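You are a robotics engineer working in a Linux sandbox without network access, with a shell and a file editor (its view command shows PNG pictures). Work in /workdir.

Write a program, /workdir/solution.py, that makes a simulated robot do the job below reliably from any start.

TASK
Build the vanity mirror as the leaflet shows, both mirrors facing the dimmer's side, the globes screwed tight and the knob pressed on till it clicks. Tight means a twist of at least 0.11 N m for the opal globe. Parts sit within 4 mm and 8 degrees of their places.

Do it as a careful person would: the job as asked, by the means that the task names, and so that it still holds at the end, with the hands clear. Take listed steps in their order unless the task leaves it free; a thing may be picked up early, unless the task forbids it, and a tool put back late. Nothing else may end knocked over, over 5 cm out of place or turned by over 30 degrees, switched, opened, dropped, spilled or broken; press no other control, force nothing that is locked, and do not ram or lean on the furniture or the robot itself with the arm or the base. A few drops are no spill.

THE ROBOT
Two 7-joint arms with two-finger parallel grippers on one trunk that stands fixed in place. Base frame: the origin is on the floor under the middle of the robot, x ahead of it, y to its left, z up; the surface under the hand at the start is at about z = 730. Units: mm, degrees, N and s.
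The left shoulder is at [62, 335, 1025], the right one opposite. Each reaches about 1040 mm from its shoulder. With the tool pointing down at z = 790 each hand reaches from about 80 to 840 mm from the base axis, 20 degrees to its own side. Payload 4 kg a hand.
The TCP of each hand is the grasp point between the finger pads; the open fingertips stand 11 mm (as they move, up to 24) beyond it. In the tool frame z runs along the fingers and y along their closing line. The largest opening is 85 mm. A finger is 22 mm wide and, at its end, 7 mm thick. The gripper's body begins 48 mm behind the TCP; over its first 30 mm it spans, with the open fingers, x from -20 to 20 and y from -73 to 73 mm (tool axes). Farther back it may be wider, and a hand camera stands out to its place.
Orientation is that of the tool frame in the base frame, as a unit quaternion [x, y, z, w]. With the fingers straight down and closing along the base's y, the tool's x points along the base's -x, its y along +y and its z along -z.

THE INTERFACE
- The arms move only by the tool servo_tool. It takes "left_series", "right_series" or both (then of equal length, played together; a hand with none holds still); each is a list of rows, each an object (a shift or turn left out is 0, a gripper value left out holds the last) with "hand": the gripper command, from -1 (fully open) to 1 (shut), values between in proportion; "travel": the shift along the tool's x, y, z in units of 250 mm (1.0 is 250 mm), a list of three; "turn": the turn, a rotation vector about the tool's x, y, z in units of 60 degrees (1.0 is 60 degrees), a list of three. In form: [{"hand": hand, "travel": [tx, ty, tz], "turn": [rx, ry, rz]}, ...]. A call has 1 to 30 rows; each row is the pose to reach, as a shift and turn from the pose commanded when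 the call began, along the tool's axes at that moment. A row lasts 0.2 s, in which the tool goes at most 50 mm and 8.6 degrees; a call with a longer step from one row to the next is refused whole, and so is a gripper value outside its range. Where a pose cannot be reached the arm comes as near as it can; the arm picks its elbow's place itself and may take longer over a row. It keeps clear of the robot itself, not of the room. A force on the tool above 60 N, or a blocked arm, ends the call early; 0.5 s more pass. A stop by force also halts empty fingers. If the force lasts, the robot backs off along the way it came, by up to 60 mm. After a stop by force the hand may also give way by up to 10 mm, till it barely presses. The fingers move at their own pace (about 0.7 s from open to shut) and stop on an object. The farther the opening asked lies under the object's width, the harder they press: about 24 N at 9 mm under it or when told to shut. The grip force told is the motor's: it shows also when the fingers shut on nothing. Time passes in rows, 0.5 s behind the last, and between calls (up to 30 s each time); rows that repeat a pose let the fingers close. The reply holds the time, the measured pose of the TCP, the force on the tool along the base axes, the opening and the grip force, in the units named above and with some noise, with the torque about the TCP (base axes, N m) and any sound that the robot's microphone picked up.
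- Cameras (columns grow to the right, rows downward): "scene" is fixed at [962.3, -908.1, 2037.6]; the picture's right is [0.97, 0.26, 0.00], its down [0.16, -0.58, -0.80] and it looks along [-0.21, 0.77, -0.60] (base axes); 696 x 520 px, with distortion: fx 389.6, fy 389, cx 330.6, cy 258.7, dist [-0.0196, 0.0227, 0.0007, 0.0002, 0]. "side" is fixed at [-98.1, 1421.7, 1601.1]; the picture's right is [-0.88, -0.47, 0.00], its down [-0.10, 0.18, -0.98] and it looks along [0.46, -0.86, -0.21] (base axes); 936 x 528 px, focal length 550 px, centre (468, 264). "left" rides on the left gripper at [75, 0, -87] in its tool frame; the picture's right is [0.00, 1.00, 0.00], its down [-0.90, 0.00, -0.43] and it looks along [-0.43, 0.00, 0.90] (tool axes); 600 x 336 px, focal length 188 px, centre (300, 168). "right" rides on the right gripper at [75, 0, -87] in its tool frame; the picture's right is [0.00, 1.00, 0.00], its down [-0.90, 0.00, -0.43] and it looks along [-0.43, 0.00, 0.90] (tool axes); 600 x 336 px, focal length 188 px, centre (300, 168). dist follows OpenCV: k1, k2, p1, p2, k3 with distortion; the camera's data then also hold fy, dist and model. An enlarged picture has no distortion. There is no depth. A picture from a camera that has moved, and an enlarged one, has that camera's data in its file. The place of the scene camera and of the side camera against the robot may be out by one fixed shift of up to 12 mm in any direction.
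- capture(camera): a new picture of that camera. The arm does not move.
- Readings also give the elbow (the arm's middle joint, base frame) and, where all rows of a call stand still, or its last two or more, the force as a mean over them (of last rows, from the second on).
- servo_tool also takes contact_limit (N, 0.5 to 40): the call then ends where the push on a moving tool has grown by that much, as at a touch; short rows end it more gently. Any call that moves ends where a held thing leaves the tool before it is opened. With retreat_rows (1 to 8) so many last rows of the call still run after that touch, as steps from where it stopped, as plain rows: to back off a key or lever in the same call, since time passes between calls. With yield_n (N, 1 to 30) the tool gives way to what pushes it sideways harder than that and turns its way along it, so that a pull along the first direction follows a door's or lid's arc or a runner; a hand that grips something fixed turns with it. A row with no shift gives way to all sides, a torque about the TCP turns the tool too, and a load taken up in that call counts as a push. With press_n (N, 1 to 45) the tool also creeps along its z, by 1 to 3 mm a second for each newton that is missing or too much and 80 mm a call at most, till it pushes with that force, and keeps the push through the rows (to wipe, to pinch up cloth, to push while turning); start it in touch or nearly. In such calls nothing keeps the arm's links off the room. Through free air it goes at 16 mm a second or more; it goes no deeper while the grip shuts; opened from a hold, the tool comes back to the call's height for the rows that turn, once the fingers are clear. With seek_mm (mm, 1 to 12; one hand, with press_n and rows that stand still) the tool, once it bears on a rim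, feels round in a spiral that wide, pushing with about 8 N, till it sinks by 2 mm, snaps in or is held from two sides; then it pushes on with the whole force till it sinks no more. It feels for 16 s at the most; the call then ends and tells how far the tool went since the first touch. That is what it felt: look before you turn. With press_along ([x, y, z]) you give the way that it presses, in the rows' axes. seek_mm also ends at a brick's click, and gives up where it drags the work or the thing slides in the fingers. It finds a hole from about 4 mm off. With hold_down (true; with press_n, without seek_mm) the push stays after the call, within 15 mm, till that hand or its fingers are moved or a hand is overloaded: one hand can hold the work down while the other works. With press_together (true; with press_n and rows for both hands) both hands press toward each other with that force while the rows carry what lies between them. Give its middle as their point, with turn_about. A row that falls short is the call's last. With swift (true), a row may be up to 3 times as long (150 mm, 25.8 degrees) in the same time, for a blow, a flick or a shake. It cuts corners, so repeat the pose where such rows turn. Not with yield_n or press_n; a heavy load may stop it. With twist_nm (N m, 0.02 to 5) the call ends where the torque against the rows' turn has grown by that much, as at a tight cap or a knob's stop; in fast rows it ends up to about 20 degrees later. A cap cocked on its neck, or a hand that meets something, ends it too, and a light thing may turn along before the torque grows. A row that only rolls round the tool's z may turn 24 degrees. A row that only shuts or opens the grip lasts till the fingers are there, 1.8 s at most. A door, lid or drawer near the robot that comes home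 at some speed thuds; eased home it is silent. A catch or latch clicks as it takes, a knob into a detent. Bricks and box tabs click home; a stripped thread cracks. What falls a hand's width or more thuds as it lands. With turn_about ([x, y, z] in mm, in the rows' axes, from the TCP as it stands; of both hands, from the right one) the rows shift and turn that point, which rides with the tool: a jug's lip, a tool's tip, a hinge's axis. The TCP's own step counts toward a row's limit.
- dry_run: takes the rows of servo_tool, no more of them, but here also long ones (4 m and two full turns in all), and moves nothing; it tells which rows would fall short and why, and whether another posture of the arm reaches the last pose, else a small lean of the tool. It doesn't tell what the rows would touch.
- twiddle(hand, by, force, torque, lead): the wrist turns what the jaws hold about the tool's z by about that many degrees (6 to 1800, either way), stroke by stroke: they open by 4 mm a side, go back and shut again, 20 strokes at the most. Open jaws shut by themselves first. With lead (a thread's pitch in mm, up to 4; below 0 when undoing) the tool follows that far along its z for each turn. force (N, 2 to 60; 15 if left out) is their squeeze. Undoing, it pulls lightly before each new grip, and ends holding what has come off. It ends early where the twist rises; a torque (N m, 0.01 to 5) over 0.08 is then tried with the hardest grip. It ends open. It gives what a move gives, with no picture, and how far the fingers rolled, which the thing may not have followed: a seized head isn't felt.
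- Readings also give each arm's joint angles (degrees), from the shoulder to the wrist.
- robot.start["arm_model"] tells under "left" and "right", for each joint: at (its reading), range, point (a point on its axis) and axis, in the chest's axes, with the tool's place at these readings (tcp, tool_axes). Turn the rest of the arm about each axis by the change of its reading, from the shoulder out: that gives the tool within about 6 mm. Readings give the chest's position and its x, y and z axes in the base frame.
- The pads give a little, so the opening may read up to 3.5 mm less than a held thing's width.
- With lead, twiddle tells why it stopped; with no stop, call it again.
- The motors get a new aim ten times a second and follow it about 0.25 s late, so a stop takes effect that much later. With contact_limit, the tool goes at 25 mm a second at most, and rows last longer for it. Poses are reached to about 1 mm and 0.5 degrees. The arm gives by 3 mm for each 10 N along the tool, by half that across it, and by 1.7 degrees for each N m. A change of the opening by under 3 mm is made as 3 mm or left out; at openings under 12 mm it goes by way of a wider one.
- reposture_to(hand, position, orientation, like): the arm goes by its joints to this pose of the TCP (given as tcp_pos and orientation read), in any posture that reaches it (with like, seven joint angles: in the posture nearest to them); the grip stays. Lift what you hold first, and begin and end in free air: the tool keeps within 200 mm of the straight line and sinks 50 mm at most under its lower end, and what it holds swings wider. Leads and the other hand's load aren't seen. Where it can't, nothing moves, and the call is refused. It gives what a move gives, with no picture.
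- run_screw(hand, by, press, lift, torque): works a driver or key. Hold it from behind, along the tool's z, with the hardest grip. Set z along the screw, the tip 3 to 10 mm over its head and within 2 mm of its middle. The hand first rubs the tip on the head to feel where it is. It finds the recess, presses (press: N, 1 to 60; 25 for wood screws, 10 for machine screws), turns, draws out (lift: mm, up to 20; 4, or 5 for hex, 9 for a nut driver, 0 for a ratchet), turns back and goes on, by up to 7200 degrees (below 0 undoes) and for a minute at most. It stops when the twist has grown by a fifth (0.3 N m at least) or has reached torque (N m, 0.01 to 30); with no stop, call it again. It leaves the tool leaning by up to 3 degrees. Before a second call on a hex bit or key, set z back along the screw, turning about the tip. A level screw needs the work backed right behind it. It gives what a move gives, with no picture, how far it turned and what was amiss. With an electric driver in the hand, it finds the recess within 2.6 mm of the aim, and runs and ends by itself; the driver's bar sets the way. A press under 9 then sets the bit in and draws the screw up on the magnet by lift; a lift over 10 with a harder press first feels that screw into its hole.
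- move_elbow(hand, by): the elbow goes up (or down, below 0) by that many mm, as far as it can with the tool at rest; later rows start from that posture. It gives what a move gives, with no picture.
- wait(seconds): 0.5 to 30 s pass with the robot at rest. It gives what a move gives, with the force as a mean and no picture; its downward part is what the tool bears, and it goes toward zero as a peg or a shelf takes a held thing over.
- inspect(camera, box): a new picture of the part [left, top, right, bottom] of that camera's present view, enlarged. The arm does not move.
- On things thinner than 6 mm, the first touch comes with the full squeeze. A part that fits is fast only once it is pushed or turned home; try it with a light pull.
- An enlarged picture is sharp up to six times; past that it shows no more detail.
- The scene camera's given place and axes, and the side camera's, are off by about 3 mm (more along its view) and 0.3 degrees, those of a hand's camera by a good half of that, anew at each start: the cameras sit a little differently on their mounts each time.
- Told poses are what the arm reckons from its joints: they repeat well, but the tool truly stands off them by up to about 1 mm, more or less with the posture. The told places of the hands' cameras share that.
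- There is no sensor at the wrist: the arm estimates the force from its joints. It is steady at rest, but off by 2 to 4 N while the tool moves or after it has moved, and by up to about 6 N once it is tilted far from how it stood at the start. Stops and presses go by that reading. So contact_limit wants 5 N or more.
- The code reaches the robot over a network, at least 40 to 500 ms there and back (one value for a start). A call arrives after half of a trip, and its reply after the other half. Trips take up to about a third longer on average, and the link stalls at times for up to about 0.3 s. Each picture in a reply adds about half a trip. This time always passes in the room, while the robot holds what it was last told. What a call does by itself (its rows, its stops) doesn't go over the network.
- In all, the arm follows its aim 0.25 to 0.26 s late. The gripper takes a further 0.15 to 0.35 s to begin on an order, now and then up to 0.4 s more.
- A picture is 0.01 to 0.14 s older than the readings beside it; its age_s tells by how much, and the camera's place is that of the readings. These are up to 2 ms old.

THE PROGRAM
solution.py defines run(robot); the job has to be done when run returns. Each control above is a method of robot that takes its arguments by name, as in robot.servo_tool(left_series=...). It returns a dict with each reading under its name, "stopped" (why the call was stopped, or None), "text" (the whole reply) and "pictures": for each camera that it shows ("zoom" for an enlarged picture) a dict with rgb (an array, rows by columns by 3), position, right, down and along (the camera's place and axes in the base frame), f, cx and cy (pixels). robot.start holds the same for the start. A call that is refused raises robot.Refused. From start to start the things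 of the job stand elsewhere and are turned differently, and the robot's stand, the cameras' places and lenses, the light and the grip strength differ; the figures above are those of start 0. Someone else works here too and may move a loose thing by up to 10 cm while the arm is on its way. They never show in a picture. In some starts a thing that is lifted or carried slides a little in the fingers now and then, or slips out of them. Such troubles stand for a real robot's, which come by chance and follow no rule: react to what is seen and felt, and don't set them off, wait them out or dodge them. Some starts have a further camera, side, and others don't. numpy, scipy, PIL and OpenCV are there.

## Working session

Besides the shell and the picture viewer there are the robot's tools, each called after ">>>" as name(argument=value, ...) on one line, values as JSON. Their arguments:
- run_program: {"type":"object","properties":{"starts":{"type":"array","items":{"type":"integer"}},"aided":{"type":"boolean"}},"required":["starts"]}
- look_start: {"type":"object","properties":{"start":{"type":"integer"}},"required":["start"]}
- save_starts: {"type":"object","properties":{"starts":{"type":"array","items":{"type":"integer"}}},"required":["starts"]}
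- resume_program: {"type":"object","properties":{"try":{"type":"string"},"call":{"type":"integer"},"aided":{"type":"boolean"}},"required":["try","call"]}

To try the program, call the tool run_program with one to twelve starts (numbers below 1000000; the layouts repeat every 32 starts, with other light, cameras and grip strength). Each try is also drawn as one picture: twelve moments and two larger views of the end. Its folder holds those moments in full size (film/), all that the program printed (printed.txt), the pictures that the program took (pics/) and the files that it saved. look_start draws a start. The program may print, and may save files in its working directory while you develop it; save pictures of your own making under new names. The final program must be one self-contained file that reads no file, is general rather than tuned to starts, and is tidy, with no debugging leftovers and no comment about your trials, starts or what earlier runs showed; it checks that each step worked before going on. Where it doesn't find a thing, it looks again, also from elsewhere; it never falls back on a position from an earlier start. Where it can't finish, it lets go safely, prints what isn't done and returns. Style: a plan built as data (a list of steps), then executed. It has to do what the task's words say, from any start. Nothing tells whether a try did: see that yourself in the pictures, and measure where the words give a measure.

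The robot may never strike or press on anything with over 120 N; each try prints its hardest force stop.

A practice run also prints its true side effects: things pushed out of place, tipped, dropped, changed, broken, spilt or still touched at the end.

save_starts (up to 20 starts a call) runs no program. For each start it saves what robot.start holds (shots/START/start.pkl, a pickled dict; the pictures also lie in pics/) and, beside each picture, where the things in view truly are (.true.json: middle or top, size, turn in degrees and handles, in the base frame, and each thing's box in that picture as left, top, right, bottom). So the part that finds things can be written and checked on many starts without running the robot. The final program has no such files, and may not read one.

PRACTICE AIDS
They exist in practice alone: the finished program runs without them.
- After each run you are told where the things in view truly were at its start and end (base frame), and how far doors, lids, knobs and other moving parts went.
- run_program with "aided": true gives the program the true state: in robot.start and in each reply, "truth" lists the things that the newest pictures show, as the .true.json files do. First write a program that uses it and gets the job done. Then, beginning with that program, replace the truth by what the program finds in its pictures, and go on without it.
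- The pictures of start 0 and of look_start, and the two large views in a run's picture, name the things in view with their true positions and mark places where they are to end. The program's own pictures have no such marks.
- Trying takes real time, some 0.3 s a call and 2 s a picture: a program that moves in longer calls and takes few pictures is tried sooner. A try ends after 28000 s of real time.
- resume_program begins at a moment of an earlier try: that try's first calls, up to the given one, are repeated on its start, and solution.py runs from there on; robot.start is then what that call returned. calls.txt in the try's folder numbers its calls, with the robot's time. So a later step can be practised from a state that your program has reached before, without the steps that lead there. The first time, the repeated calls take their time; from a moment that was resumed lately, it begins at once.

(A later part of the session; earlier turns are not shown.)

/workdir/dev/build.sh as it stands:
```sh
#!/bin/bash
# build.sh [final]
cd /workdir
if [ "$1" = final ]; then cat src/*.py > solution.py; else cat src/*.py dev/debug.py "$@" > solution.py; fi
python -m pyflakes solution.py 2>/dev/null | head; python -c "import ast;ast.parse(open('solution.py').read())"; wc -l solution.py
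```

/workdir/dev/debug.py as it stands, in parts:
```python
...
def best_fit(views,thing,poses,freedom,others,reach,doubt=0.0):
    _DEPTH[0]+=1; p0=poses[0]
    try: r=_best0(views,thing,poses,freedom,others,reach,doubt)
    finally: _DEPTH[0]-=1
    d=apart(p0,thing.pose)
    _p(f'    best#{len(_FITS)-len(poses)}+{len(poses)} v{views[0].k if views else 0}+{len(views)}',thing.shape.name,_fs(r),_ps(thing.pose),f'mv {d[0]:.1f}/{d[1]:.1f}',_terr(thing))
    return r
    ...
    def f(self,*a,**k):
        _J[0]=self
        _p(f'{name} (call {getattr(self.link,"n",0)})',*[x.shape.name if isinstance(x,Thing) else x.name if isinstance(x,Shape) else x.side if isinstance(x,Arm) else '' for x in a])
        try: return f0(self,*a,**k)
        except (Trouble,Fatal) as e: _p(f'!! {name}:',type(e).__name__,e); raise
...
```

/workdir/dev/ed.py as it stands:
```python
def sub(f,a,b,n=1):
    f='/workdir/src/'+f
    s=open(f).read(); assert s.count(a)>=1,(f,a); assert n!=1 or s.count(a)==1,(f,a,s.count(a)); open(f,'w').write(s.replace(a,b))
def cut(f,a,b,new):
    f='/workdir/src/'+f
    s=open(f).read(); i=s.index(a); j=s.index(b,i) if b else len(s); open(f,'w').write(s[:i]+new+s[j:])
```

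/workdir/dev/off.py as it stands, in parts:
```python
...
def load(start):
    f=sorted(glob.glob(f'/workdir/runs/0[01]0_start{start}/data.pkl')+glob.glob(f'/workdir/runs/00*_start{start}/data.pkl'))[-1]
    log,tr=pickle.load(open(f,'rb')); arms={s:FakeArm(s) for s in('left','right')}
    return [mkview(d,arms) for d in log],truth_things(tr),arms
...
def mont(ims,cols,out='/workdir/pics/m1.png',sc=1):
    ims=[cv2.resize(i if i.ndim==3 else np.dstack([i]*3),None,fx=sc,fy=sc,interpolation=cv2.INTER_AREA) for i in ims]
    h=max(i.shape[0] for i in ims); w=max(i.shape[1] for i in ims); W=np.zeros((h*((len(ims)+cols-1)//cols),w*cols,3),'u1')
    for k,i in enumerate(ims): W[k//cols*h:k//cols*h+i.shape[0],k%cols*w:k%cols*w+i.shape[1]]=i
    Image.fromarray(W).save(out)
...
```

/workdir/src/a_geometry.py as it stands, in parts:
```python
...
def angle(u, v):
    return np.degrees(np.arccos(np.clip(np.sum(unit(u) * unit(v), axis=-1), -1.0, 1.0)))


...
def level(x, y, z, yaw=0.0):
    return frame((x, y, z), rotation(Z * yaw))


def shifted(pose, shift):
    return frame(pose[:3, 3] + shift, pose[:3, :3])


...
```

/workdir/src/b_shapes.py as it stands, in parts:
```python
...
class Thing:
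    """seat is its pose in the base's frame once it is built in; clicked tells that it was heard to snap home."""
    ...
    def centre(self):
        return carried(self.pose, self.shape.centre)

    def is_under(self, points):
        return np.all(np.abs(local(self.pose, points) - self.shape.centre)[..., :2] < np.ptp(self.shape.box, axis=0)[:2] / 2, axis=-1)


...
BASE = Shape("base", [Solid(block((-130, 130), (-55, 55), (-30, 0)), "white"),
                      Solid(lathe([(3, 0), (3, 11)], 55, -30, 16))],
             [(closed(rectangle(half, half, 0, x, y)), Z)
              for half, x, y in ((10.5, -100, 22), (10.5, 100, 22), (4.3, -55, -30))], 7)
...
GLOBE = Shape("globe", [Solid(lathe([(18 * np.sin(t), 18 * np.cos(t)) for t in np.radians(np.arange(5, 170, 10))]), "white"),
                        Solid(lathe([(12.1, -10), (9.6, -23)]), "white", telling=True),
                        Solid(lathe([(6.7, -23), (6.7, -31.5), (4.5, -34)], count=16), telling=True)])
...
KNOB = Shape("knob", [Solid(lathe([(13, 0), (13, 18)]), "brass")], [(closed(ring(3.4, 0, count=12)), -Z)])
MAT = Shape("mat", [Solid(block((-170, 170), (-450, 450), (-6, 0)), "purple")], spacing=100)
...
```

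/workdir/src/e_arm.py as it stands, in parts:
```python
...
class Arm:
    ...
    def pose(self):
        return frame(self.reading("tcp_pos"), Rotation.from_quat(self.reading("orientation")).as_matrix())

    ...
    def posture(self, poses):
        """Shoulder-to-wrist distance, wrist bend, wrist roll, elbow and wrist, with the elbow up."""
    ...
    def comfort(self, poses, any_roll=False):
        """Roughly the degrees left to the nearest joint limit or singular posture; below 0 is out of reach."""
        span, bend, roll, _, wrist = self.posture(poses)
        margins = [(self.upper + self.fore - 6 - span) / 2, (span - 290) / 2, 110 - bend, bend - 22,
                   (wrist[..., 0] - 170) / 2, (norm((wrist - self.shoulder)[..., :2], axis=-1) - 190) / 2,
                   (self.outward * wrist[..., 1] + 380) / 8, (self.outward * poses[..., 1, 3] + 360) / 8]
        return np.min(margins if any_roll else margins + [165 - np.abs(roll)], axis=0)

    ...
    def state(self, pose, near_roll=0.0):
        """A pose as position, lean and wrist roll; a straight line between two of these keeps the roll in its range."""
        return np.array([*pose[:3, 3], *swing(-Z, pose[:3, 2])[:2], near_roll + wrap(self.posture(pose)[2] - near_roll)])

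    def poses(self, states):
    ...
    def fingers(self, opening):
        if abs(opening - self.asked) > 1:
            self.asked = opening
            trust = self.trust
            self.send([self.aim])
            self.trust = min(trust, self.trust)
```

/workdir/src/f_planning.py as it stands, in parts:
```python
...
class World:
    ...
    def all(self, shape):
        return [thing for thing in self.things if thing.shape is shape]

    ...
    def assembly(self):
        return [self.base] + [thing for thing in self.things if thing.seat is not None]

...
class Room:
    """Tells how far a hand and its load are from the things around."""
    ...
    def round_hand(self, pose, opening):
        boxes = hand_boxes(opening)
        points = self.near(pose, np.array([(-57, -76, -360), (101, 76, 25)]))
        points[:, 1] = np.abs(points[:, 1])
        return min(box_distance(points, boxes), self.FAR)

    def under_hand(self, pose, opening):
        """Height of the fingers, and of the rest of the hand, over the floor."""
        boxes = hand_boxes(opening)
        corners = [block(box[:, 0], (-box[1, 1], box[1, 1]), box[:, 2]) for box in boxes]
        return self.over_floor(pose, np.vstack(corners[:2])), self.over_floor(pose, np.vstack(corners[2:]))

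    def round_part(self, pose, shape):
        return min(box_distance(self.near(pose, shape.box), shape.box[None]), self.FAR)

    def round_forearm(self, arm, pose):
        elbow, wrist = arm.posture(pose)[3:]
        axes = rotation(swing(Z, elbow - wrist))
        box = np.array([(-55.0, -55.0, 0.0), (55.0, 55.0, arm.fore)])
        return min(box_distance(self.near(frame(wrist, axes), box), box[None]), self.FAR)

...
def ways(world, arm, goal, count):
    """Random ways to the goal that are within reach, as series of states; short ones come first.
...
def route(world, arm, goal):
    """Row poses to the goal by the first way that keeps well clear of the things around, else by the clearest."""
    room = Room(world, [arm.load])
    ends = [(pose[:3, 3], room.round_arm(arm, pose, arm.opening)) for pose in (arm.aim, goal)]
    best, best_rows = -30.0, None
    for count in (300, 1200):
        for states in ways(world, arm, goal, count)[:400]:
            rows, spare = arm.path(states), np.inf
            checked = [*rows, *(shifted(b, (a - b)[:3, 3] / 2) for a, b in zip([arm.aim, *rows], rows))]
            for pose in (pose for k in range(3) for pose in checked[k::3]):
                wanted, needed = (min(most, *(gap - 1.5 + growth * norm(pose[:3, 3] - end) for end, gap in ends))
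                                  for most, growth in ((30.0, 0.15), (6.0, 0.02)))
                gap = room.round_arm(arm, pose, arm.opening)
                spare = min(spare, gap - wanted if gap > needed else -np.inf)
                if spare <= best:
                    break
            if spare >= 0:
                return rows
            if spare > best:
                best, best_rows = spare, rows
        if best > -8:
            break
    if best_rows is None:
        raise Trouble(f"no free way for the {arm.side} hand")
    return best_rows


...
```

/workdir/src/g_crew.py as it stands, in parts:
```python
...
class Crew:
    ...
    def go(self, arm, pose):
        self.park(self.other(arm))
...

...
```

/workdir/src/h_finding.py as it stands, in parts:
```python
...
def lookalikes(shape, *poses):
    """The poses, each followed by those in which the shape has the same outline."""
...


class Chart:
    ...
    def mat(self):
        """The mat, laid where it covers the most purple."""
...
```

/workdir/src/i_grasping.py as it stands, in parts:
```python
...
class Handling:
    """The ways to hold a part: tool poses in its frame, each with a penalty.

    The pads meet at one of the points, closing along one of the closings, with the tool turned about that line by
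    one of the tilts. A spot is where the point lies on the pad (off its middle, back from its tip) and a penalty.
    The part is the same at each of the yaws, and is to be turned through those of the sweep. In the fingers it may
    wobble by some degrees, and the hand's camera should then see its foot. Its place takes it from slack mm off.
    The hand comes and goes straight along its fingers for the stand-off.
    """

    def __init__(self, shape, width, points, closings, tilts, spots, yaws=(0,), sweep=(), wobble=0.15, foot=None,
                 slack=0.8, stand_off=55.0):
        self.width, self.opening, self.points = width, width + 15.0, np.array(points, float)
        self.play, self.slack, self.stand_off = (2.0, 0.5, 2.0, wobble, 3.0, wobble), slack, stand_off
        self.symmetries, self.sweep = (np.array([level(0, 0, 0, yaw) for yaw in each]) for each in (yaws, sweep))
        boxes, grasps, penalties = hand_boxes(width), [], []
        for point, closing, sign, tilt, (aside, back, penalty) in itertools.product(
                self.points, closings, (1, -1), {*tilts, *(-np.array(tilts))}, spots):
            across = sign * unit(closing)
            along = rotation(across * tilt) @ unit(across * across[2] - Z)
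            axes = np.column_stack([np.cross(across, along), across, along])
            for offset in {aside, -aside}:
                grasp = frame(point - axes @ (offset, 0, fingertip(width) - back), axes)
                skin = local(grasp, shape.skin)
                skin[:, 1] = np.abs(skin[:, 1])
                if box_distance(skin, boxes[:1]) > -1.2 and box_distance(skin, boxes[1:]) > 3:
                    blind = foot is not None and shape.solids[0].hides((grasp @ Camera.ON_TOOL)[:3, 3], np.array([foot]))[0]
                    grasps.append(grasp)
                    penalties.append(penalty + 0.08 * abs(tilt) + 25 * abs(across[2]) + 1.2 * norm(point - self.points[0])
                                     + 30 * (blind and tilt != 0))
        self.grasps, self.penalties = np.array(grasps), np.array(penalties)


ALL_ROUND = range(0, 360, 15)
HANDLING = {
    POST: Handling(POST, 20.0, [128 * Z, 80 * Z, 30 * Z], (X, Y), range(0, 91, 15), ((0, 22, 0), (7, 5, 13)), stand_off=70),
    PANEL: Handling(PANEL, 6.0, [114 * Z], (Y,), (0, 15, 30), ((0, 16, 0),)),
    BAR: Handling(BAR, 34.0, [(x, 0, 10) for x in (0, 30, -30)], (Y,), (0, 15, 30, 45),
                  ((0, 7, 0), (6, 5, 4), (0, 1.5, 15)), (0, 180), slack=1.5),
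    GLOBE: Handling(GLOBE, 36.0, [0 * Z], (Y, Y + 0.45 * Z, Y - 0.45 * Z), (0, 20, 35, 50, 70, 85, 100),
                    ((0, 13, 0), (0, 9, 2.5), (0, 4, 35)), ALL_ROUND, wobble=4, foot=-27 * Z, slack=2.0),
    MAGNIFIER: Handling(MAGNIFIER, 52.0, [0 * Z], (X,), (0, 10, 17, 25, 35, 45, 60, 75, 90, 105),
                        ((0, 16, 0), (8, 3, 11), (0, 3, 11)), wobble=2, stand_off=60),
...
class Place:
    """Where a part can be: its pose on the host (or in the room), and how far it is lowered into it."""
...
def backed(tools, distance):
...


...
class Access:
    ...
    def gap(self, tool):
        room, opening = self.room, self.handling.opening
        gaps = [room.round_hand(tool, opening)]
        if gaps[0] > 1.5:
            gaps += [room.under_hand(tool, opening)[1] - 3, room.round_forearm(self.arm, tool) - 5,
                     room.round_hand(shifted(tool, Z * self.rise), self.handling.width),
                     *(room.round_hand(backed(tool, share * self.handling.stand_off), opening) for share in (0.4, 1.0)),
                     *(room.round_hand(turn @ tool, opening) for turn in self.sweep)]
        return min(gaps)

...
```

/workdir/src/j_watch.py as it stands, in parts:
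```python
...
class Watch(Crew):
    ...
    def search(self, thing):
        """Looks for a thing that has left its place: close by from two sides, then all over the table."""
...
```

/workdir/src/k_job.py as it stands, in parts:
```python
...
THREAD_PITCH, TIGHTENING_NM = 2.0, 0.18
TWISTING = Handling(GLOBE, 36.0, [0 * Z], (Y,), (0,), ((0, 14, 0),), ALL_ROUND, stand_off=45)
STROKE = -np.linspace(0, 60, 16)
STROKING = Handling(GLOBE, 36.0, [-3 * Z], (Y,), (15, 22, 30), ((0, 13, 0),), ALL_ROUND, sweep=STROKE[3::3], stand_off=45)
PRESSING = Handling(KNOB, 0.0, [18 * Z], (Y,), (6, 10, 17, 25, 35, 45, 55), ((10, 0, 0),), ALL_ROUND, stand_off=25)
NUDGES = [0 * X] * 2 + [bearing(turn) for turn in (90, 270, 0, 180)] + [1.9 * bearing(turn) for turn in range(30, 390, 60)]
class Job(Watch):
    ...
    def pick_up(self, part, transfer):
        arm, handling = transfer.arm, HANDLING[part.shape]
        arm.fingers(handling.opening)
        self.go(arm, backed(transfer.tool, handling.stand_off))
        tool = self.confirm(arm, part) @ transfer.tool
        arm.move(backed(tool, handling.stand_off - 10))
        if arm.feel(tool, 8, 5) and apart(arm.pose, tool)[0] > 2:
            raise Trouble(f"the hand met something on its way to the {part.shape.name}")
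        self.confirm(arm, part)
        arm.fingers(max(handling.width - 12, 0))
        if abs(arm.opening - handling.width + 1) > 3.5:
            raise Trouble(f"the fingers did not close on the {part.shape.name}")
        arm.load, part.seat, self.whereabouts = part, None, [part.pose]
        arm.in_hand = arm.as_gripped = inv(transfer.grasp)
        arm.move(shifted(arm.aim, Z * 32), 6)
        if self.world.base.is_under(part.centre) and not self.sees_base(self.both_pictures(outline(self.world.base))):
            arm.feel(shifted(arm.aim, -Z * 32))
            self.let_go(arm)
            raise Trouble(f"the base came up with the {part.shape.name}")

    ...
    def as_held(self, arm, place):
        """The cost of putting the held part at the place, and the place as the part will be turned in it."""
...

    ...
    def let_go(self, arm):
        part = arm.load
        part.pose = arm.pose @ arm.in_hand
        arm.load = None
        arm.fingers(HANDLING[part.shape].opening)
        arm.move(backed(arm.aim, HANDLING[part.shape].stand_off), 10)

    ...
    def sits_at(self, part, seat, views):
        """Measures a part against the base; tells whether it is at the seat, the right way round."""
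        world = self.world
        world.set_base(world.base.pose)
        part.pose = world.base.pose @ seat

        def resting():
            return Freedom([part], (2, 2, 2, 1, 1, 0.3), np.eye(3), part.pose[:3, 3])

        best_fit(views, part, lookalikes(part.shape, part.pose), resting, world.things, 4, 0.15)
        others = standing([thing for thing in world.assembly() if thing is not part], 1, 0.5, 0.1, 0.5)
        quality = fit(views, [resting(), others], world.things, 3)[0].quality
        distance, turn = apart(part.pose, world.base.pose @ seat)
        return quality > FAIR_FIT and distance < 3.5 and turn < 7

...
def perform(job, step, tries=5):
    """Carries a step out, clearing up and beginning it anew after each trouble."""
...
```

```bash
cd /workdir; grep -n "plan globe\|!!\|call [0-9]* servo\|pick_up" runs/021_start11/debug.txt | tail -40 | cut -c1-200 | head -24; grep -n "plan magn\|!!" runs/021_start8/debug.txt | head -5 | cut -c1-200; cat dev/sim.py
```

```text
136:176 pick_up (call 89) post 
170:234 pick_up (call 134) post 
204:278 pick_up (call 174) mirror panel 
239:349 pick_up (call 223) light bar 
264:385   plan globe [ 724. -255.  745.] cost 18.2 cpu 0.2 right direct lean 1 tilt 70
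265:385   plan globe [ 512. -246.  751.] cost 108.3 cpu 1.2 right direct lean 19 tilt 54
266:385   plan globe [688. -46. 751.] cost 12.4 cpu 0.3 left direct lean 36 tilt 35
267:385   plan globe [ 385. -300.  750.] cost 19.4 cpu 0.3 left direct lean 24 tilt 50
275:396   plan globe [689. -48. 751.] cost 10.8 cpu 0.2 left direct lean 36 tilt 35
276:396 pick_up (call 259) globe 
310:556   plan globe [ 724. -255.  745.] cost 23.2 cpu 0.3 right direct lean 17 tilt 54
311:556   plan globe [ 512. -246.  751.] cost 108.8 cpu 1.2 right direct lean 19 tilt 54
312:556   plan globe [ 385. -300.  750.] cost 19.4 cpu 0.3 left direct lean 24 tilt 50
320:568   plan globe [ 386. -302.  751.] cost 19.9 cpu 0.3 left direct lean 24 tilt 50
321:568 pick_up (call 312) globe 
354:721   plan globe [ 724. -255.  745.] cost 25.9 cpu 0.3 right direct lean 1 tilt 70
355:721   plan globe [ 512. -246.  751.] cost 114.6 cpu 1.2 right direct lean 19 tilt 54
363:744   plan globe [ 724. -255.  745.] cost 25.8 cpu 0.3 right direct lean 0 tilt 70
364:744 pick_up (call 365) globe 
373:772 !! put_down: Trouble the globe has slid too far in the fingers
374:772 !! build_in: Trouble the globe has slid too far in the fingers
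391:797   plan globe [571.   6. 751.] cost 14.9 cpu 0.4 left direct lean 21 tilt 50
392:797   plan globe [ 512. -246.  751.] cost 114.7 cpu 1.3 right direct lean 19 tilt 54
400:806   plan globe [570.   7. 751.] cost 14.1 cpu 0.4 left direct lean 20 tilt 50
538:1235   plan magnifier [ 676. -219.  738.] cost inf cpu 0.3
539:1235 !! build_in: Trouble no grasp takes the magnifier to its place
548:1244   plan magnifier [ 676. -220.  737.] cost inf cpu 0.3
549:1244 !! build_in: Trouble no grasp takes the magnifier to its place
558:1253   plan magnifier [ 676. -220.  737.] cost inf cpu 0.3
"""planning harness: python sim.py first last [mode]"""
from off import *
import copy,traceback
START=pickle.load(open('/workdir/shots/3/start.pkl','rb'))
def layout(seed,mode='usual'):
    r=np.random.default_rng(seed); w=World(); U=r.uniform
    M=level(U(385,605),U(-40,185),MAT_Z,U(-2,2)); w.mat=Thing(MAT,M)
    def add(sh,x,y,z,yaw): t=Thing(sh,M@level(x,y,z,yaw)); w.things.append(t); return t
    add(LEAFLET,U(285,315)-96.5,U(-25,25),-6,U(-2,2))
    add(POST_REST,-85,230,0,0); add(PANEL_REST,70,280,0,0); add(GLOBE_REST,25,-290,0,0); add(MAGNIFIER_REST,-85,-320,0,0)
    add(POST,-85,265,5,-90); add(POST,-85,195,5,180); add(PANEL,70,280,5,-90)
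    def free(t,gap):
        R=Room(w); 
        if t.shape is GLOBE: return min(norm(np.vstack(R.clouds)-p,axis=1).min()-q for p,q in((t.pose[:3,3],18),(carried(t.pose,(0,0,-24)),10)))>gap
        return R.round_part(t.pose,t.shape)>gap and not w.takes_up(t)
    while 1:
        b=Thing(BASE,M@level(U(-75,40) if U()<.9 else U(-140,-75),U(-55,55),30,U(-180,180)))
        if free(b,15): break
    w.things.append(b); w.base=b
    for sh in (BAR,MAGNIFIER,GLOBE,GLOBE,GLOBE,GLOBE,KNOB):
        lie=USUAL_LIES[sh][0]
        if sh is MAGNIFIER and U()<.2: lie=USUAL_LIES[sh][1]
        if mode=='fallen' and sh is KNOB: lie=OTHER_LIES[KNOB][0]
        if mode=='fallen' and sh is MAGNIFIER: lie=USUAL_LIES[sh][1]
        for k in range(3000):
            p=carried(M,(U(-210,235),U(-500,-90),0)); t=Thing(sh,lie.pose(*p[:2],w.floor(p),U(-180,180)))
            if sh is MAGNIFIER and U()<.5: t.pose=t.pose@level(0,0,0,180)
            if sh is KNOB and mode=='fallen' and U()<.5: t.pose=lookalikes(KNOB,level(*p[:2],w.floor(p),0))[1]
            under=w.floor(carried(t.pose,sh.corners*(.6,.6,1)))
            if under.max()>w.floor(p): t.pose=shifted(t.pose,Z*(6 if sh is BAR else 0))
            if local(M,carried(t.pose,sh.corners))[:,0].min()<-225 or norm(p[:2])>795: continue
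            if sh is not BAR and under.min()!=under.max(): continue
            if free(t,U(1,20) if sh is GLOBE else 15) and box_distance(local(b.pose,carried(t.pose,sh.skin)),BASE.box[None])>18: break
        else: raise RuntimeError('crowded')
        w.things.append(t)
    if mode=='fallen':
        t=w.all(POST)[0]; w.things.remove(t)
        while 1:
            p=carried(M,(U(-130,130),U(-100,380),0)); t.pose=OTHER_LIES[POST][1].pose(*p[:2],MAT_Z,U(-180,180))@level(0,0,0,90*r.integers(4))
            if w.floor(outline(t)).min()==MAT_Z and free(t,5): break
        w.things.append(t)
    return w
class Fake:
    class Refused(Exception): pass
    def __init__(s):
        s.start=dict(START); s.r={k:v for k,v in START.items() if k.startswith(('left','right','chest'))}; s.job=None; s.rows=0; s.low=99
    def reply(s): return dict(s.r,stopped=None,text='torque asked for',heard='snap')
    def move_elbow(s,**k): return s.reply()
    def twiddle(s,**k): return s.reply()
    def servo_tool(s,left_series=None,right_series=None,**o):
        side='left' if left_series else 'right'; rows=left_series or right_series; arm=s.job.arms[side=='right']; P=arm.pose; roll=arm.roll
        for row in rows:
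            Q=P@frame(np.array(row['travel'])*250,rotation(np.array(row['turn'])*60)); roll+=wrap(arm.posture(Q)[2]-roll); s.rows+=1
            sp,bend=arm.posture(Q)[:2]
            if abs(roll)>172 or sp>arm.upper+arm.fore-3 or bend>115: s.job.notes.append(f'LIMIT roll {roll:.0f} span {sp:.0f} bend {bend:.0f}')
        s.r=dict(s.r); s.r[side+'_tcp_pos']=Q[:3,3].tolist(); s.r[side+'_orientation']=Rotation.from_matrix(Q[:3,:3]).as_quat().tolist()
        w=(1-rows[-1]['hand'])/2*85.2
        s.r[side+'_gripper_width']=max(w,s.job.width) if w<s.job.width else w
        s.r[side+'_joint angles']=[0,0,0,90,0,60,roll*arm.roll_sign]; s.r[side+'_elbow']=arm.posture(Q)[3].tolist()
        return s.reply()
class SimJob(Job):
    width=0
    def picture(s,arm,points): return None
    def close_views(s,thing):
        d=170+0.7*thing.shape.radius; s.look(outline(thing),d,(80,65,55),subject=thing)
        az=[heading(levelled(thing)[:3,1])+t for t in (0,30,150,180,210,330)]; s.look(outline(thing),d,(50,60,40),az,subject=thing); return []
    def examine(s,thing):
        if not s.quick: s.close_views(thing)
        return True
    def confirm(s,arm,part): s.width=HANDLING[part.shape].width; return np.eye(4)
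    def sight(s,arm,place): arm.load.pose=arm.pose@arm.in_hand
    def sees_base(s,views): return True
    def sits_at(s,*a): return True
    def let_go(s,arm):
        part=arm.load; Job.let_go(s,arm); part.pose=shifted(part.pose,Z*(1 if s.place.depth else 3)); s.width=0
    def put_down(s,arm,place):
        s.place=place; s.moves.append(arm.load.shape.name[:4]+('' if place.host is s.world.base else '>rest' if place.host else '>mat')+f'{angle(arm.in_hand[2,:3],-Z):.0f}'); Job.put_down(s,arm,place)
    def twist_leaning(s,*a): s.moves.append('LEAN'); return True
    def go(s,arm,pose):
        if s.quick: s.link.robot.servo_tool(**arm.rows([pose])); s.link.readings=s.link.robot.reply(); arm.aim=pose; s.notes.clear(); s.link.readings[arm.side+'_joint angles'][6]=arm.posture(pose)[2]*arm.roll_sign
        else: Job.go(s,arm,pose)
    def park(s,arm):
        if not s.quick: Job.park(s,arm)
def setup(seed,mode='usual',quick=True):
    rb=Fake(); j=SimJob(rb); rb.job=j; j.world=layout(seed,mode) if isinstance(seed,int) else seed; j.notes=[]; j.moves=[]; j.quick=quick
    for a in j.arms: rb.r[a.side+'_joint angles']=[0,0,0,90,0,60,a.posture(a.pose)[2]*a.roll_sign]
    j.link.readings=rb.reply(); return j
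def play(j,stop_at=None):
    for st in make_plan()[2:]:
        if stop_at and stop_at in st.title: return st
        try: st.action(j,*st.arguments)
        except (Trouble,Fatal) as e:
            lo=[np.round(t.centre) for t in j.world.things if st.arguments and t.shape is st.arguments[0] and t.seat is None]
            return f'FAIL {st.title}: {e} {lo} base {ps(j.world.base.pose)}'
    return 'ok'
def plot(w,out='/workdir/pics/m1.png',extra=()):
    im=np.full((900,1300,3),255,'u1')
    def px(p): return np.round(np.stack([700-p[:,1],950-p[:,0]],1)).astype(np.int32)
    for t in [w.mat]+sorted(w.things,key=lambda t:t.centre[2]):
        for so in t.shape.solids:
            h=cv2.convexHull(px(carried(t.pose,so.corners))); cv2.fillConvexPoly(im,h,dict(white=(230,230,230),brass=(220,180,0),oak=(160,110,60),pink=(255,150,180),purple=(170,150,210)).get(so.tone,(90,90,90))); cv2.polylines(im,[h],True,(0,0,0))
    Image.fromarray(im[::1,150:1250]).save(out)
if __name__=='__main__':
    mode=sys.argv[3] if len(sys.argv)>3 else 'usual'
    for seed in range(int(sys.argv[1]),int(sys.argv[2])):
        t0=time.process_time()
        try: j=setup(seed,mode,'full' not in sys.argv); r=play(j)
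        except Exception: r=traceback.format_exc()[-500:]
        print(seed,r,'|',' '.join(j.moves),'|',j.notes[:2],f'{time.process_time()-t0:.0f}s',j.link.robot.rows,flush=True)
```

```bash
cd /workdir; sed -n '/^[0-9]* build_in/,$p' runs/021_start11/debug.txt | awk '$1>900' | grep -v "best#" | head -34 | cut -c1-190; cat > /tmp/a.py <<'E'
from sim import *
def world_of(pat,i=-1):
    R=Run(pat); F=R.fits[i]; w=World()
    w.things=[Thing(SH[e[0]],e[1].copy()) for e in F['others']]
    mats=[g[0] for f in R.fits for g in f['after'] if g[0][0]==MAT.name]; w.mat=Thing(MAT,mats[-1][1]); w.base=w.all(BASE)[0]
    for t in w.things:
        if t.shape in HANDLING and w.base.is_under(t.centre) and t.centre[2]>770 or t.centre[2]>900: t.seat=inv(w.base.pose)@t.pose
    return R,w
if __name__=='__main__':
    ims=[]
    for pat in('021_start8','021_start11'):
        R,w=world_of(pat); plot(w); ims.append(np.array(Image.open('/workdir/pics/m1.png'))[100:750])
        pickle.dump(([(t.shape.name,t.pose,t.seat) for t in w.things],w.mat.pose),open(f'/tmp/w_{pat}.pkl','wb'))
    mont(ims,1,sc=.8)
E
export PYTHONPATH=$PYTHONPATH:/workdir/dev; python /tmp/a.py; cp /tmp/a.py dev/wof.py
```

```text
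914   call 443 twiddle {'hand': 'left', 'by': 720, 'lead': 2.0, 'torque': 0.18, 'force': 15} stop: None heard: None pos [454.0, 123.0, 961.5] F [-0.8, -1.8, 0.0] w 51.7 {'fingers rolled': 72
956   call 444 twiddle {'hand': 'left', 'by': 720, 'lead': 2.0, 'torque': 0.18, 'force': 15} stop: the twist at the wrist rose to the torque asked for heard: None pos [453.8, 123.4, 960.6] F
959 check_seat (call 446) globe 
959     fit#841 v182+2 globe s240 e0.76 m0.43 q0.62 453.8,122.8,949.0 y-112.5 t0.3 mv 0.1/0.1 T -0.2,-0.2,-0.0 y21 t0
959     fit#841 v182+2 base s3012 e0.79 m0.74 q0.66 471.0,84.9,766.2 y82.6 t0.2 mv 0.5/0.2 T -0.1,-0.1,0.7 y82 t0
959 build_in (call 448) globe  
959 locate_base (call 448)
959     fit#842 v184+2 base s4220 e0.79 m0.71 q0.66 470.8,85.1,766.0 y82.5 t0.2 mv 0.2/0.2 T -0.2,0.1,0.5 y82 t0
959 examine (call 450) globe
959 close_views (call 450) globe
973   plan globe [ 510. -246.  751.] cost inf cpu 1.1
973 !! build_in: Trouble no grasp takes the globe to its place
973 recover (call 457)
973 build_in (call 457) globe  
973 locate_base (call 457)
973     fit#879 v188+2 base s512 e0.79 m0.50 q0.65 470.7,84.3,766.0 y82.4 t0.0 mv 0.8/0.2 T -0.3,-0.7,0.5 y82 t0
973 examine (call 459) globe
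973 close_views (call 459) globe
987   plan globe [ 510. -246.  751.] cost inf cpu 1.2
987 !! build_in: Trouble no grasp takes the globe to its place
987 recover (call 465)
987 build_in (call 465) globe  
987 locate_base (call 465)
987     fit#916 v192+2 base s490 e0.79 m0.50 q0.65 470.7,83.9,766.0 y82.4 t0.0 mv 0.4/0.0 T -0.4,-1.1,0.5 y82 t0
987 examine (call 467) globe
987 close_views (call 467) globe
1001   plan globe [ 510. -247.  751.] cost inf cpu 1.2
1001 !! build_in: Trouble no grasp takes the globe to its place
1001 recover (call 473)
1001 build_in (call 473) globe  
1001 locate_base (call 473)
1001     fit#953 v196+2 base s903 e0.82 m0.91 q0.66 471.6,85.1,765.8 y82.4 t0.1 mv 1.5/0.1 T 0.5,0.1,0.3 y82 t0
1001 examine (call 475) globe
1001 close_views (call 475) globe
```

View /workdir/pics/m1.png

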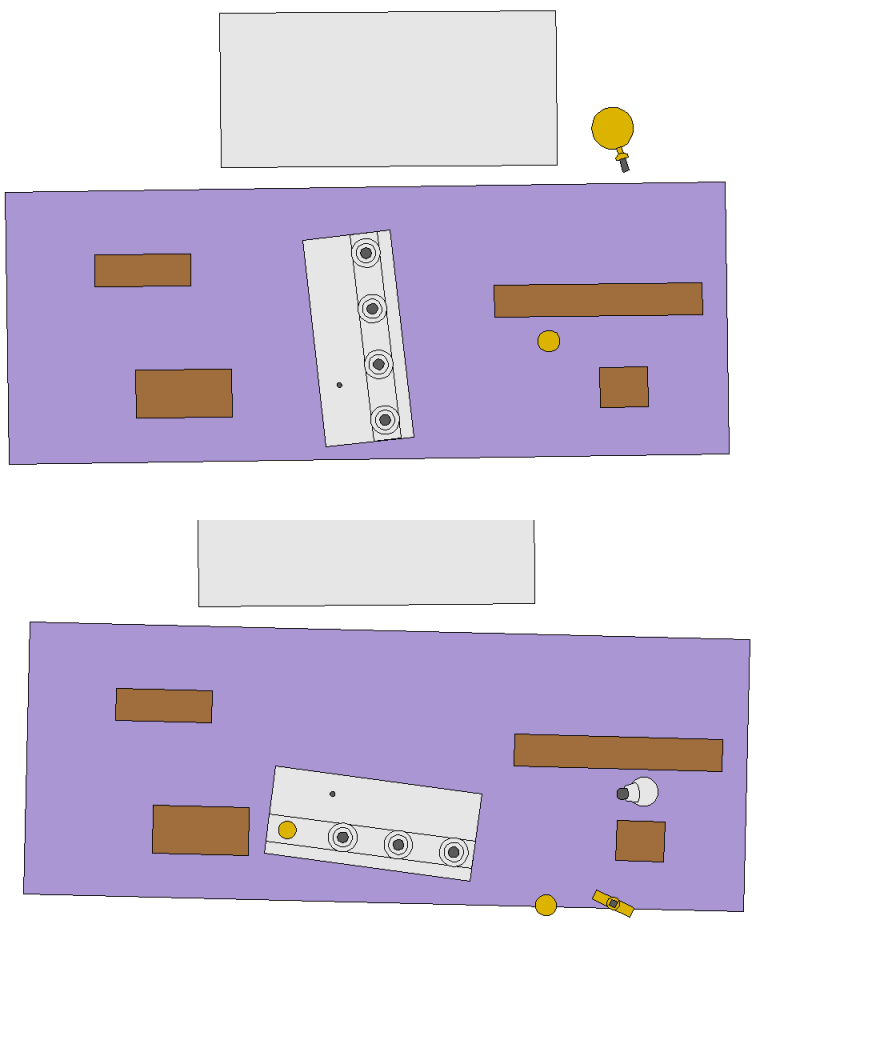

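```bash
cd /workdir; grep -n "LEAFLET\|^MAGNIFIER\|^GLOBE \|^GLOBE=" -A2 src/b_shapes.py | head -50; sed -n '/^def hand_boxes/,/^$/p;/^def fingertip/,/^$/p' src/*.py; cat /tmp/s0.txt | grep FAIL | cut -c1-220; wc -l /tmp/s0.txt
```

```text
108:GLOBE = Shape("globe", [Solid(lathe([(18 * np.sin(t), 18 * np.cos(t)) for t in np.radians(np.arange(5, 170, 10))]), "white"),
109-                        Solid(lathe([(12.1, -10), (9.6, -23)]), "white", telling=True),
110-                        Solid(lathe([(6.7, -23), (6.7, -31.5), (4.5, -34)], count=16), telling=True)])
111:MAGNIFIER = Shape("magnifier", [Solid(np.vstack([upright(ring(26, 0, count=40), y) for y in (-6, 6)]), "brass"),
112-                                Solid(lathe([(3, -25.5), (3, -34)], count=12), "brass"),
113-                                Solid(lathe([(3, -33.5), (8, -36.5), (8, -40)], count=20), "brass"),
--
119:LEAFLET = Shape("leaflet", [Solid(np.array([(x, y, z) for x, z in ((0, 0), (151, 265), (155, 262), (193, 0))
120-                                            for y in (-210, 210)], float), "white")], spacing=12)
121:LEAFLET_FOOT = Shape("leaflet's foot", [Solid(np.array([(x, y, z) for x, z in ((0, 0), (30, 0), (51, 89), (66, 89))
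122-                                                        for y in (-210, 210)], float), "white")], spacing=100)
123-POST_REST = Shape("post rest", [Solid(block((-30, 30), (-60, 60), (0, 25)), "oak")], spacing=7)
--
127:MAGNIFIER_REST = Shape("magnifier rest", [Solid(block((-25, 25), (-30, 30), (0, 22)), "oak")],
128-                       [(closed(rectangle(4.8, 4.8, 22)), Z)])
129-
def fingertip(opening):
    """How far the fingertips stand beyond the TCP; the linkage swings them forward as they close."""
    return 57.5 * np.sqrt(1 - ((opening / 2 - 5.65) / 57.5) ** 2) - 33.0

def hand_boxes(opening):
    """The +y half of the hand and wrist as boxes in the tool frame; the first two are the finger."""
    tip, pad = fingertip(opening), opening / 2
    return np.array([[(-11, pad, tip - 38), (11, pad + 7, tip)],
                     [(-11, pad + 7, tip - 45), (11, pad + 13, tip - 6)],
                     [(-20, pad, tip - 55), (20, pad + 33, tip - 37)],
                     [(-20, pad / 2, -50), (20, pad / 2 + 53, tip - 55)],
                     [(-20, 0, -100), (20, 73, -45)],
                     [(-38, 0, -150), (38, 44, -100)],
                     [(-57, 0, -126), (-30, 25, -84)],
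                     [(38, 0, -128), (101, 16, -83)],
                     [(30, 0, -175), (83, 49, -146)],
                     [(-46, 0, -360), (46, 46, -150)]], float)

304 FAIL stand the magnifier in the base: no grasp takes the magnifier to its place [array([ 714., -132.,  737.])] base [434.3 145.2 766. ] yaw -167.3 tilt 0.0 | post0 post0 mirr0 ligh15 glob20 glob70 glob70 glob70 | [] 
345 FAIL stand the magnifier in the base: no free way for the left hand [array([ 412., -163.,  743.])] base [534.7  64.1 766. ] yaw 155.5 tilt 0.0 | post0 post0 mirr0 ligh0 glob70 glob54 glob72 glob>mat85 glob35 magn>mat
350 FAIL set the knob on its shaft: no free way for the right hand [array([ 559., -376.,  745.])] base [507.9  86.3 766. ] yaw 146.3 tilt 0.0 | post0 post0 mirr0 ligh0 glob70 glob70 glob72 glob54 magn>rest45 magn25 knob1
52 /tmp/s0.txt
```

```bash
cd /workdir; pkill -f dev/sim.py; export PYTHONPATH=$PYTHONPATH:/workdir/dev; cat > /tmp/e.py <<'E'
from ed import *
f='i_grasping.py'
sub(f,'''    The hand comes and goes straight along its fingers for the stand-off.
    """
''','''    The hand comes and goes straight along its fingers for the stand-off, open by 15 mm more than the width or,
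    where room is short, by the least spare.
    """
''')
sub(f,'''                 slack=0.8, stand_off=55.0):
        self.width, self.opening, self.points = width, width + 15.0, np.array(points, float)
''','''                 slack=0.8, stand_off=55.0, least_spare=7.0):
        self.width, self.opening, self.narrow = width, width + 15.0, width + least_spare
        self.points = np.array(points, float)
''')
sub(f,'''        self.grasps, self.penalties = np.array(grasps), np.array(penalties)
''','''        self.grasps, self.penalties = np.array(grasps), np.array(penalties)

    def opening_in(self, room, tool):
        return self.opening if room.round_hand(tool, self.opening) > 4 else self.narrow
''')
sub(f,"(Y, Y + 0.45 * Z, Y - 0.45 * Z), (0, 20","[Y + slope * Z for slope in SLOPES], (0, 20")
sub(f,"[0 * Z], (X,), (0, 10","[0 * Z], [X + slope * Z for slope in SLOPES], (0, 10")
sub(f,"ALL_ROUND = range(0, 360, 15)\n","ALL_ROUND, SLOPES = range(0, 360, 15), (0, 0.45, -0.45, 1, -1)\n")
sub(f,'''        room, opening = self.room, self.handling.opening
        gaps = [room.round_hand(tool, opening)]
''','''        room, opening = self.room, self.handling.opening_in(self.room, tool)
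        gaps = [min(room.round_hand(tool, opening), opening - self.handling.width - 3)]
''')
f='k_job.py'
sub(f,'''        arm.fingers(handling.opening)
        self.go(arm, backed(transfer.tool''','''        arm.fingers(handling.opening_in(Room(self.world, [part]), transfer.tool))
        self.go(arm, backed(transfer.tool''')
sub(f,"        arm.fingers(HANDLING[part.shape].opening)\n","        arm.fingers(HANDLING[part.shape].opening_in(Room(self.world, [part]), arm.aim))\n")
sub(f,"ALL_ROUND, stand_off=45)\nSTROKE","ALL_ROUND, stand_off=45, least_spare=15)\nSTROKE")
sub(f,"ALL_ROUND, sweep=STROKE[3::3], stand_off=45)","ALL_ROUND, sweep=STROKE[3::3],\n                    stand_off=45, least_spare=15)")
sub(f,"ALL_ROUND, stand_off=25)","ALL_ROUND,\n                    stand_off=25, least_spare=15)")
sub(f,'''        best_fit(views, part, lookalikes(part.shape, part.pose), resting, world.things, 4, 0.15)
''','''        poses = lookalikes(part.shape, part.pose) if part.seat is None else [part.pose]
        best_fit(views, part, poses, resting, world.things, 4, 0.15)
''')
E
python /tmp/e.py; cat > /tmp/b.py <<'E'
from sim import *
def wload(pat):
    T,M=pickle.load(open(f'/tmp/w_{pat}.pkl','rb')); w=World(); w.mat=Thing(MAT,M)
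    for n,p,s in T: t=Thing(SH[n],p); t.seat=s; w.things.append(t)
    w.base=w.all(BASE)[0]; return w
if __name__=='__main__':
  print({s.name:len(h.grasps) for s,h in HANDLING.items()})
  for pat in('021_start8','021_start11'):
    w=wload(pat); j=setup(w,quick=False)
    for t in w.assembly()[1:]:
        if t.shape is GLOBE: t.seat=shifted(t.seat,Z*3)
    t0=time.time(); print(play(j),j.moves,time.time()-t0)
E
python /tmp/b.py; for s in 304 345 350; do python dev/sim.py $s $((s+1)) usual full; done
```

```text
{'post': 240, 'mirror panel': 6, 'light bar': 129, 'globe': 252, 'magnifier': 750, 'knob': 684}
ok ['magn>mat90', 'magn60', 'knob25'] 20.311970233917236
ok ['glob55', 'magn25', 'knob17'] 21.52431321144104
304 ok | post0 post0 mirr0 ligh15 glob20 glob70 glob70 glob70 magn>rest50 magn25 knob17 | [] 33s 1695
345 FAIL stand the magnifier in the base: no free way for the left hand [array([ 412., -163.,  743.])] base [534.7  64.1 766. ] yaw 155.5 tilt 0.0 | post0 post0 mirr0 ligh0 glob70 glob54 glob72 glob>mat85 glob35 magn>mat105 | ['LIMIT roll -174 span 509 bend 76', 'LIMIT roll -172 span 499 bend 76'] 14s 1422
350 FAIL set the knob on its shaft: no free way for the right hand [array([ 559., -376.,  745.])] base [507.9  86.3 766. ] yaw 146.3 tilt 0.0 | post0 post0 mirr0 ligh0 glob70 glob70 glob72 glob54 magn>rest45 magn25 knob10 | [] 29s 1615
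```

```bash
cd /workdir; export PYTHONPATH=$PYTHONPATH:/workdir/dev; cat > /tmp/c.py <<'E'
from sim import *
import sim,off
r0=off.route
def r(world,arm,goal):
    try: return r0(world,arm,goal)
    except Trouble:
        R=Room(world,[arm.load]); 
        print('NOWAY',arm.side,arm.load and arm.load.shape.name,'open',arm.opening,'roll',arm.roll)
        for p in(arm.aim,goal): print('  ',np.round(arm.state(p)),np.round(arm.posture(p)[:3]),round(arm.comfort(p),1),'hand',round(R.round_hand(p,arm.opening),1),'fore',round(R.round_forearm(arm,p),1),np.round(R.under_hand(p,arm.opening),1),'part',arm.load and round(R.round_part(p@arm.in_hand,arm.load.shape),1))
        print('  ways',len(ways(world,arm,goal,1200)))
        raise
off.route=r
for s in map(int,sys.argv[1:]):
    j=setup(s,quick=False); print(play(j))
E
python /tmp/c.py 345 350
```

```text
NOWAY left None open 67.0 roll 27.077877523929715
   [ 330.  600. 1100.  -19.   -7.   27.] [569.  95.  27.] 14.5 hand 40.0 fore 40.0 [339.4 364.9] part None
   [ 365. -116.  802.  -33.  -33.    2.] [321.  42.   2.] 15.7 hand 40.0 fore 40.0 [45.8 54.4] part None
  ways 0
FAIL stand the magnifier in the base: no free way for the left hand [array([ 412., -163.,  743.])] base [534.7  64.1 766. ] yaw 155.5 tilt 0.0
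NOWAY right knob open 26.0 roll -15.971292211284918
   [ 570. -373.  797.   -3.   10.  -16.] [568.  61. -16.] 38.6 hand 23.4 fore 40.0 [35.7 70.6] part 24.0
   [485. 151. 841.  -8.   6.  -7.] [706.  91.  -7.] 11.8 hand 7.5 fore 40.0 [ 79.7 114.6] part 35.0
  ways 651
FAIL set the knob on its shaft: no free way for the right hand [array([ 559., -376.,  745.])] base [507.9  86.3 766. ] yaw 146.3 tilt 0.0
```

```bash
cd /workdir; export PYTHONPATH=$PYTHONPATH:/workdir/dev; cat > /tmp/e.py <<'E'
from ed import *
f='e_arm.py'
sub(f,'''        span, bend, roll, _, wrist = self.posture(poses)
        margins = [(self.upper + self.fore - 6 - span) / 2, (span - 290) / 2, 110 - bend, bend - 22,
''','''        span, bend, roll, elbow, wrist = self.posture(poses)
        twist = angle(np.cross(wrist - elbow, self.shoulder - elbow), np.cross(wrist - elbow, poses[..., :3, 2]))
        margins = [(self.upper + self.fore - 6 - span) / 2, (span - 290) / 2, 110 - bend, bend - 22, 120 - twist,
''')
f='f_planning.py'
sub(f,"for count in (300, 1200):\n        for states in ways(world, arm, goal, count)[:400]:","for count in (300, 1200, 3000):\n        for states in ways(world, arm, goal, count):")
sub(f,"        if best > -8:\n            break\n","        if best > (-8 if count < 1000 else -30):\n            break\n")
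E
python /tmp/e.py; grep -n "^def angle" -A3 src/a_geometry.py; python /tmp/c.py 345 350; cat runs/021_start*/joints.txt | python -c "
import sys,re,numpy as np
J=[];n=0;E=[]
for l in sys.stdin:
    m=re.search(r'\[(.*?)\]',l); j=eval(m.group(0)); J.append(j); n+='move_elbow' in l; E.append(float(re.search(r'eoff (\d+)',l).group(1)))
J=np.array(J); print(len(J),n,J.min(0),J.max(0),np.percentile(E,[50,90,99,100]),np.percentile(np.abs(J[:,4]),[50,90,99,100]))"; grep -c "FLIP\|SHORT" runs/021_start*/debug.txt; grep -c move_elbow runs/021_start*/calls.txt
```

```text
42:def angle(u, v):
43-    return np.degrees(np.arccos(np.clip(np.sum(unit(u) * unit(v), axis=-1), -1.0, 1.0)))
44-
45-
ok
NOWAY right knob open 26.0 roll -15.971292211284975
   [ 570. -373.  797.   -3.   10.  -16.] [568.  61. -16.] 38.6 hand 23.4 fore 40.0 [35.7 70.6] part 24.0
   [485. 151. 841.  -8.   6.  -7.] [706.  91.  -7.] 11.8 hand 7.5 fore 40.0 [ 79.7 114.6] part 35.0
  ways 651
FAIL set the knob on its shaft: no free way for the right hand [array([ 559., -376.,  745.])] base [507.9  86.3 766. ] yaw 146.3 tilt 0.0
2377 257 [ -57.7  -15.2  -88.5   18.   -94.9   22.6 -165.3] [ 91.9  85.9  71.7 133.1  64.1 110.1 173.4] [ 33.    68.   116.24 246.  ] [16.6   42.9   85.292 94.9  ]
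runs/021_start0/debug.txt:1
runs/021_start1/debug.txt:1
runs/021_start11/debug.txt:0
runs/021_start2/debug.txt:1
runs/021_start3/debug.txt:1
runs/021_start6/debug.txt:1
runs/021_start7/debug.txt:1
runs/021_start8/debug.txt:0
runs/021_start0/calls.txt:33
runs/021_start1/calls.txt:35
runs/021_start11/calls.txt:32
runs/021_start2/calls.txt:36
runs/021_start3/calls.txt:29
runs/021_start6/calls.txt:36
runs/021_start7/calls.txt:28
runs/021_start8/calls.txt:30
```

```bash
cd /workdir; export PYTHONPATH=$PYTHONPATH:/workdir/dev; grep -h "FLIP\|SHORT" runs/021_start*/debug.txt | cut -c1-260 | head -4; cat >> /tmp/c.py <<'E'
w=j.world; arm=j.arms[1]; R=Room(w,[arm.load])
import pickle
place=j.as_held(arm,Place(w.base,shifted(level(55,-30,0),2*Z),9))[1]; goal=shifted(place.pose@inv(arm.in_hand),Z*44)
for k in range(0,200,20):
    print(k,[ (round(R.round_hand(p,26),1),round(R.round_part(p@arm.in_hand,KNOB),1),round(arm.comfort(p,True),1)) for p in (shifted(goal,Z*k),backed(goal,k),shifted(goal,-w.base.pose[:3,1]*k))])
E
python /tmp/c.py 350 | tail -10 | sed 's/np.float64//g'
```

```text
1229   SHORT right call 546 17/0 goal 574.5,-3.7,832.8 y-69.2 t154.8 j0 [21.5, 53.9, 1.6, 71.6, -31.6, 58.5, -72.2] j [20.8, 53.4, 1.9, 71.4, -31.1, 59.8, -72.1] model [np.float64(602.0), np.float64(61.0), np.float64(74.0), array([ 372., -217., 1284.])] elbow 
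1462   SHORT left call 568 15/0 goal 562.1,92.2,833.0 y-144.3 t154.9 j0 [33.1, 45.2, -6.5, 92.7, 44.0, 43.4, 73.9] j [33.7, 44.0, -7.1, 93.3, 43.4, 44.5, 73.8] model [np.float64(512.0), np.float64(43.0), np.float64(79.0), array([ 281.,  154., 1337.])] elbow [3
1459   SHORT left call 593 12/0 goal 489.0,29.7,833.4 y-88.7 t155.3 j0 [37.6, 55.5, -13.4, 69.5, 27.9, 77.3, 30.1] j [38.4, 55.5, -13.5, 67.2, 27.5, 79.6, 30.4] model [np.float64(615.0), np.float64(78.0), np.float64(37.0), array([ 300.,   91., 1275.])] elbow [
1408   SHORT left call 779 15/0 goal 534.7,91.8,833.0 y74.2 t154.7 j0 [15.9, 46.0, 4.3, 90.2, -37.4, 51.4, -61.4] j [15.1, 45.2, 4.8, 90.0, -36.7, 52.9, -61.5] model [np.float64(528.0), np.float64(53.0), np.float64(-65.0), array([ 345.,  268., 1328.])] elbow [
0 [((7.5), (35.0), (11.8)), ((7.5), (35.0), (11.8)), ((7.5), (35.0), (11.8))]
20 [((4.5), (36.0), (9.9)), ((8.0), (39.5), (8.3)), ((27.2), (35.3), (2.0))]
40 [((11.3), (33.6), (7.8)), ((16.4), (39.2), (4.5)), (40.0, 40.0, (-7.8))]
60 [((26.9), (23.9), (5.4)), ((32.3), (34.3), (0.5)), (40.0, 40.0, (-17.6))]
80 [((30.6), (22.0), (2.7)), (40.0, (35.9), (-5.7)), (40.0, 40.0, (-27.4))]
100 [((28.2), (22.2), (-0.2)), (40.0, (39.4), (-8.2)), (40.0, 40.0, (-37.2))]
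120 [((32.7), (22.2), (-9.1)), (40.0, 40.0, (-12.8)), (40.0, 40.0, (-47.1))]
140 [((30.8), (21.8), (-10.5)), (40.0, 40.0, (-17.7)), (40.0, 40.0, (-56.9))]
160 [((36.8), (25.5), (-11.9)), (40.0, 40.0, (-22.7)), (40.0, 40.0, (-66.8))]
180 [(40.0, (36.3), (-14.2)), (40.0, 40.0, (-28.0)), (40.0, 40.0, (-76.6))]
```

```bash
cd /workdir; export PYTHONPATH=$PYTHONPATH:/workdir/dev; python - <<'E'
s=open('dev/sim.py').read()
s=s.replace("try: st.action(j,*st.arguments)","try: perform(j,st)")
open('dev/sim.py','w').write(s)
E
python dev/sim.py 350 351 usual full; dev/build.sh; export OMP_NUM_THREADS=1; (timeout 2400 python dev/sim.py 400 500 usual full > /tmp/s0.txt 2>&1 &) ; (timeout 2400 python dev/sim.py 500 600 usual full > /tmp/s1.txt 2>&1 &); sleep 1
```

```text
set the knob on its shaft: no free way for the right hand
350 ok | post0 post0 mirr0 ligh0 glob70 glob72 glob72 glob54 magn>rest45 magn25 knob10 knob>mat10 knob17 | [] 70s 1847
2117 solution.py
```

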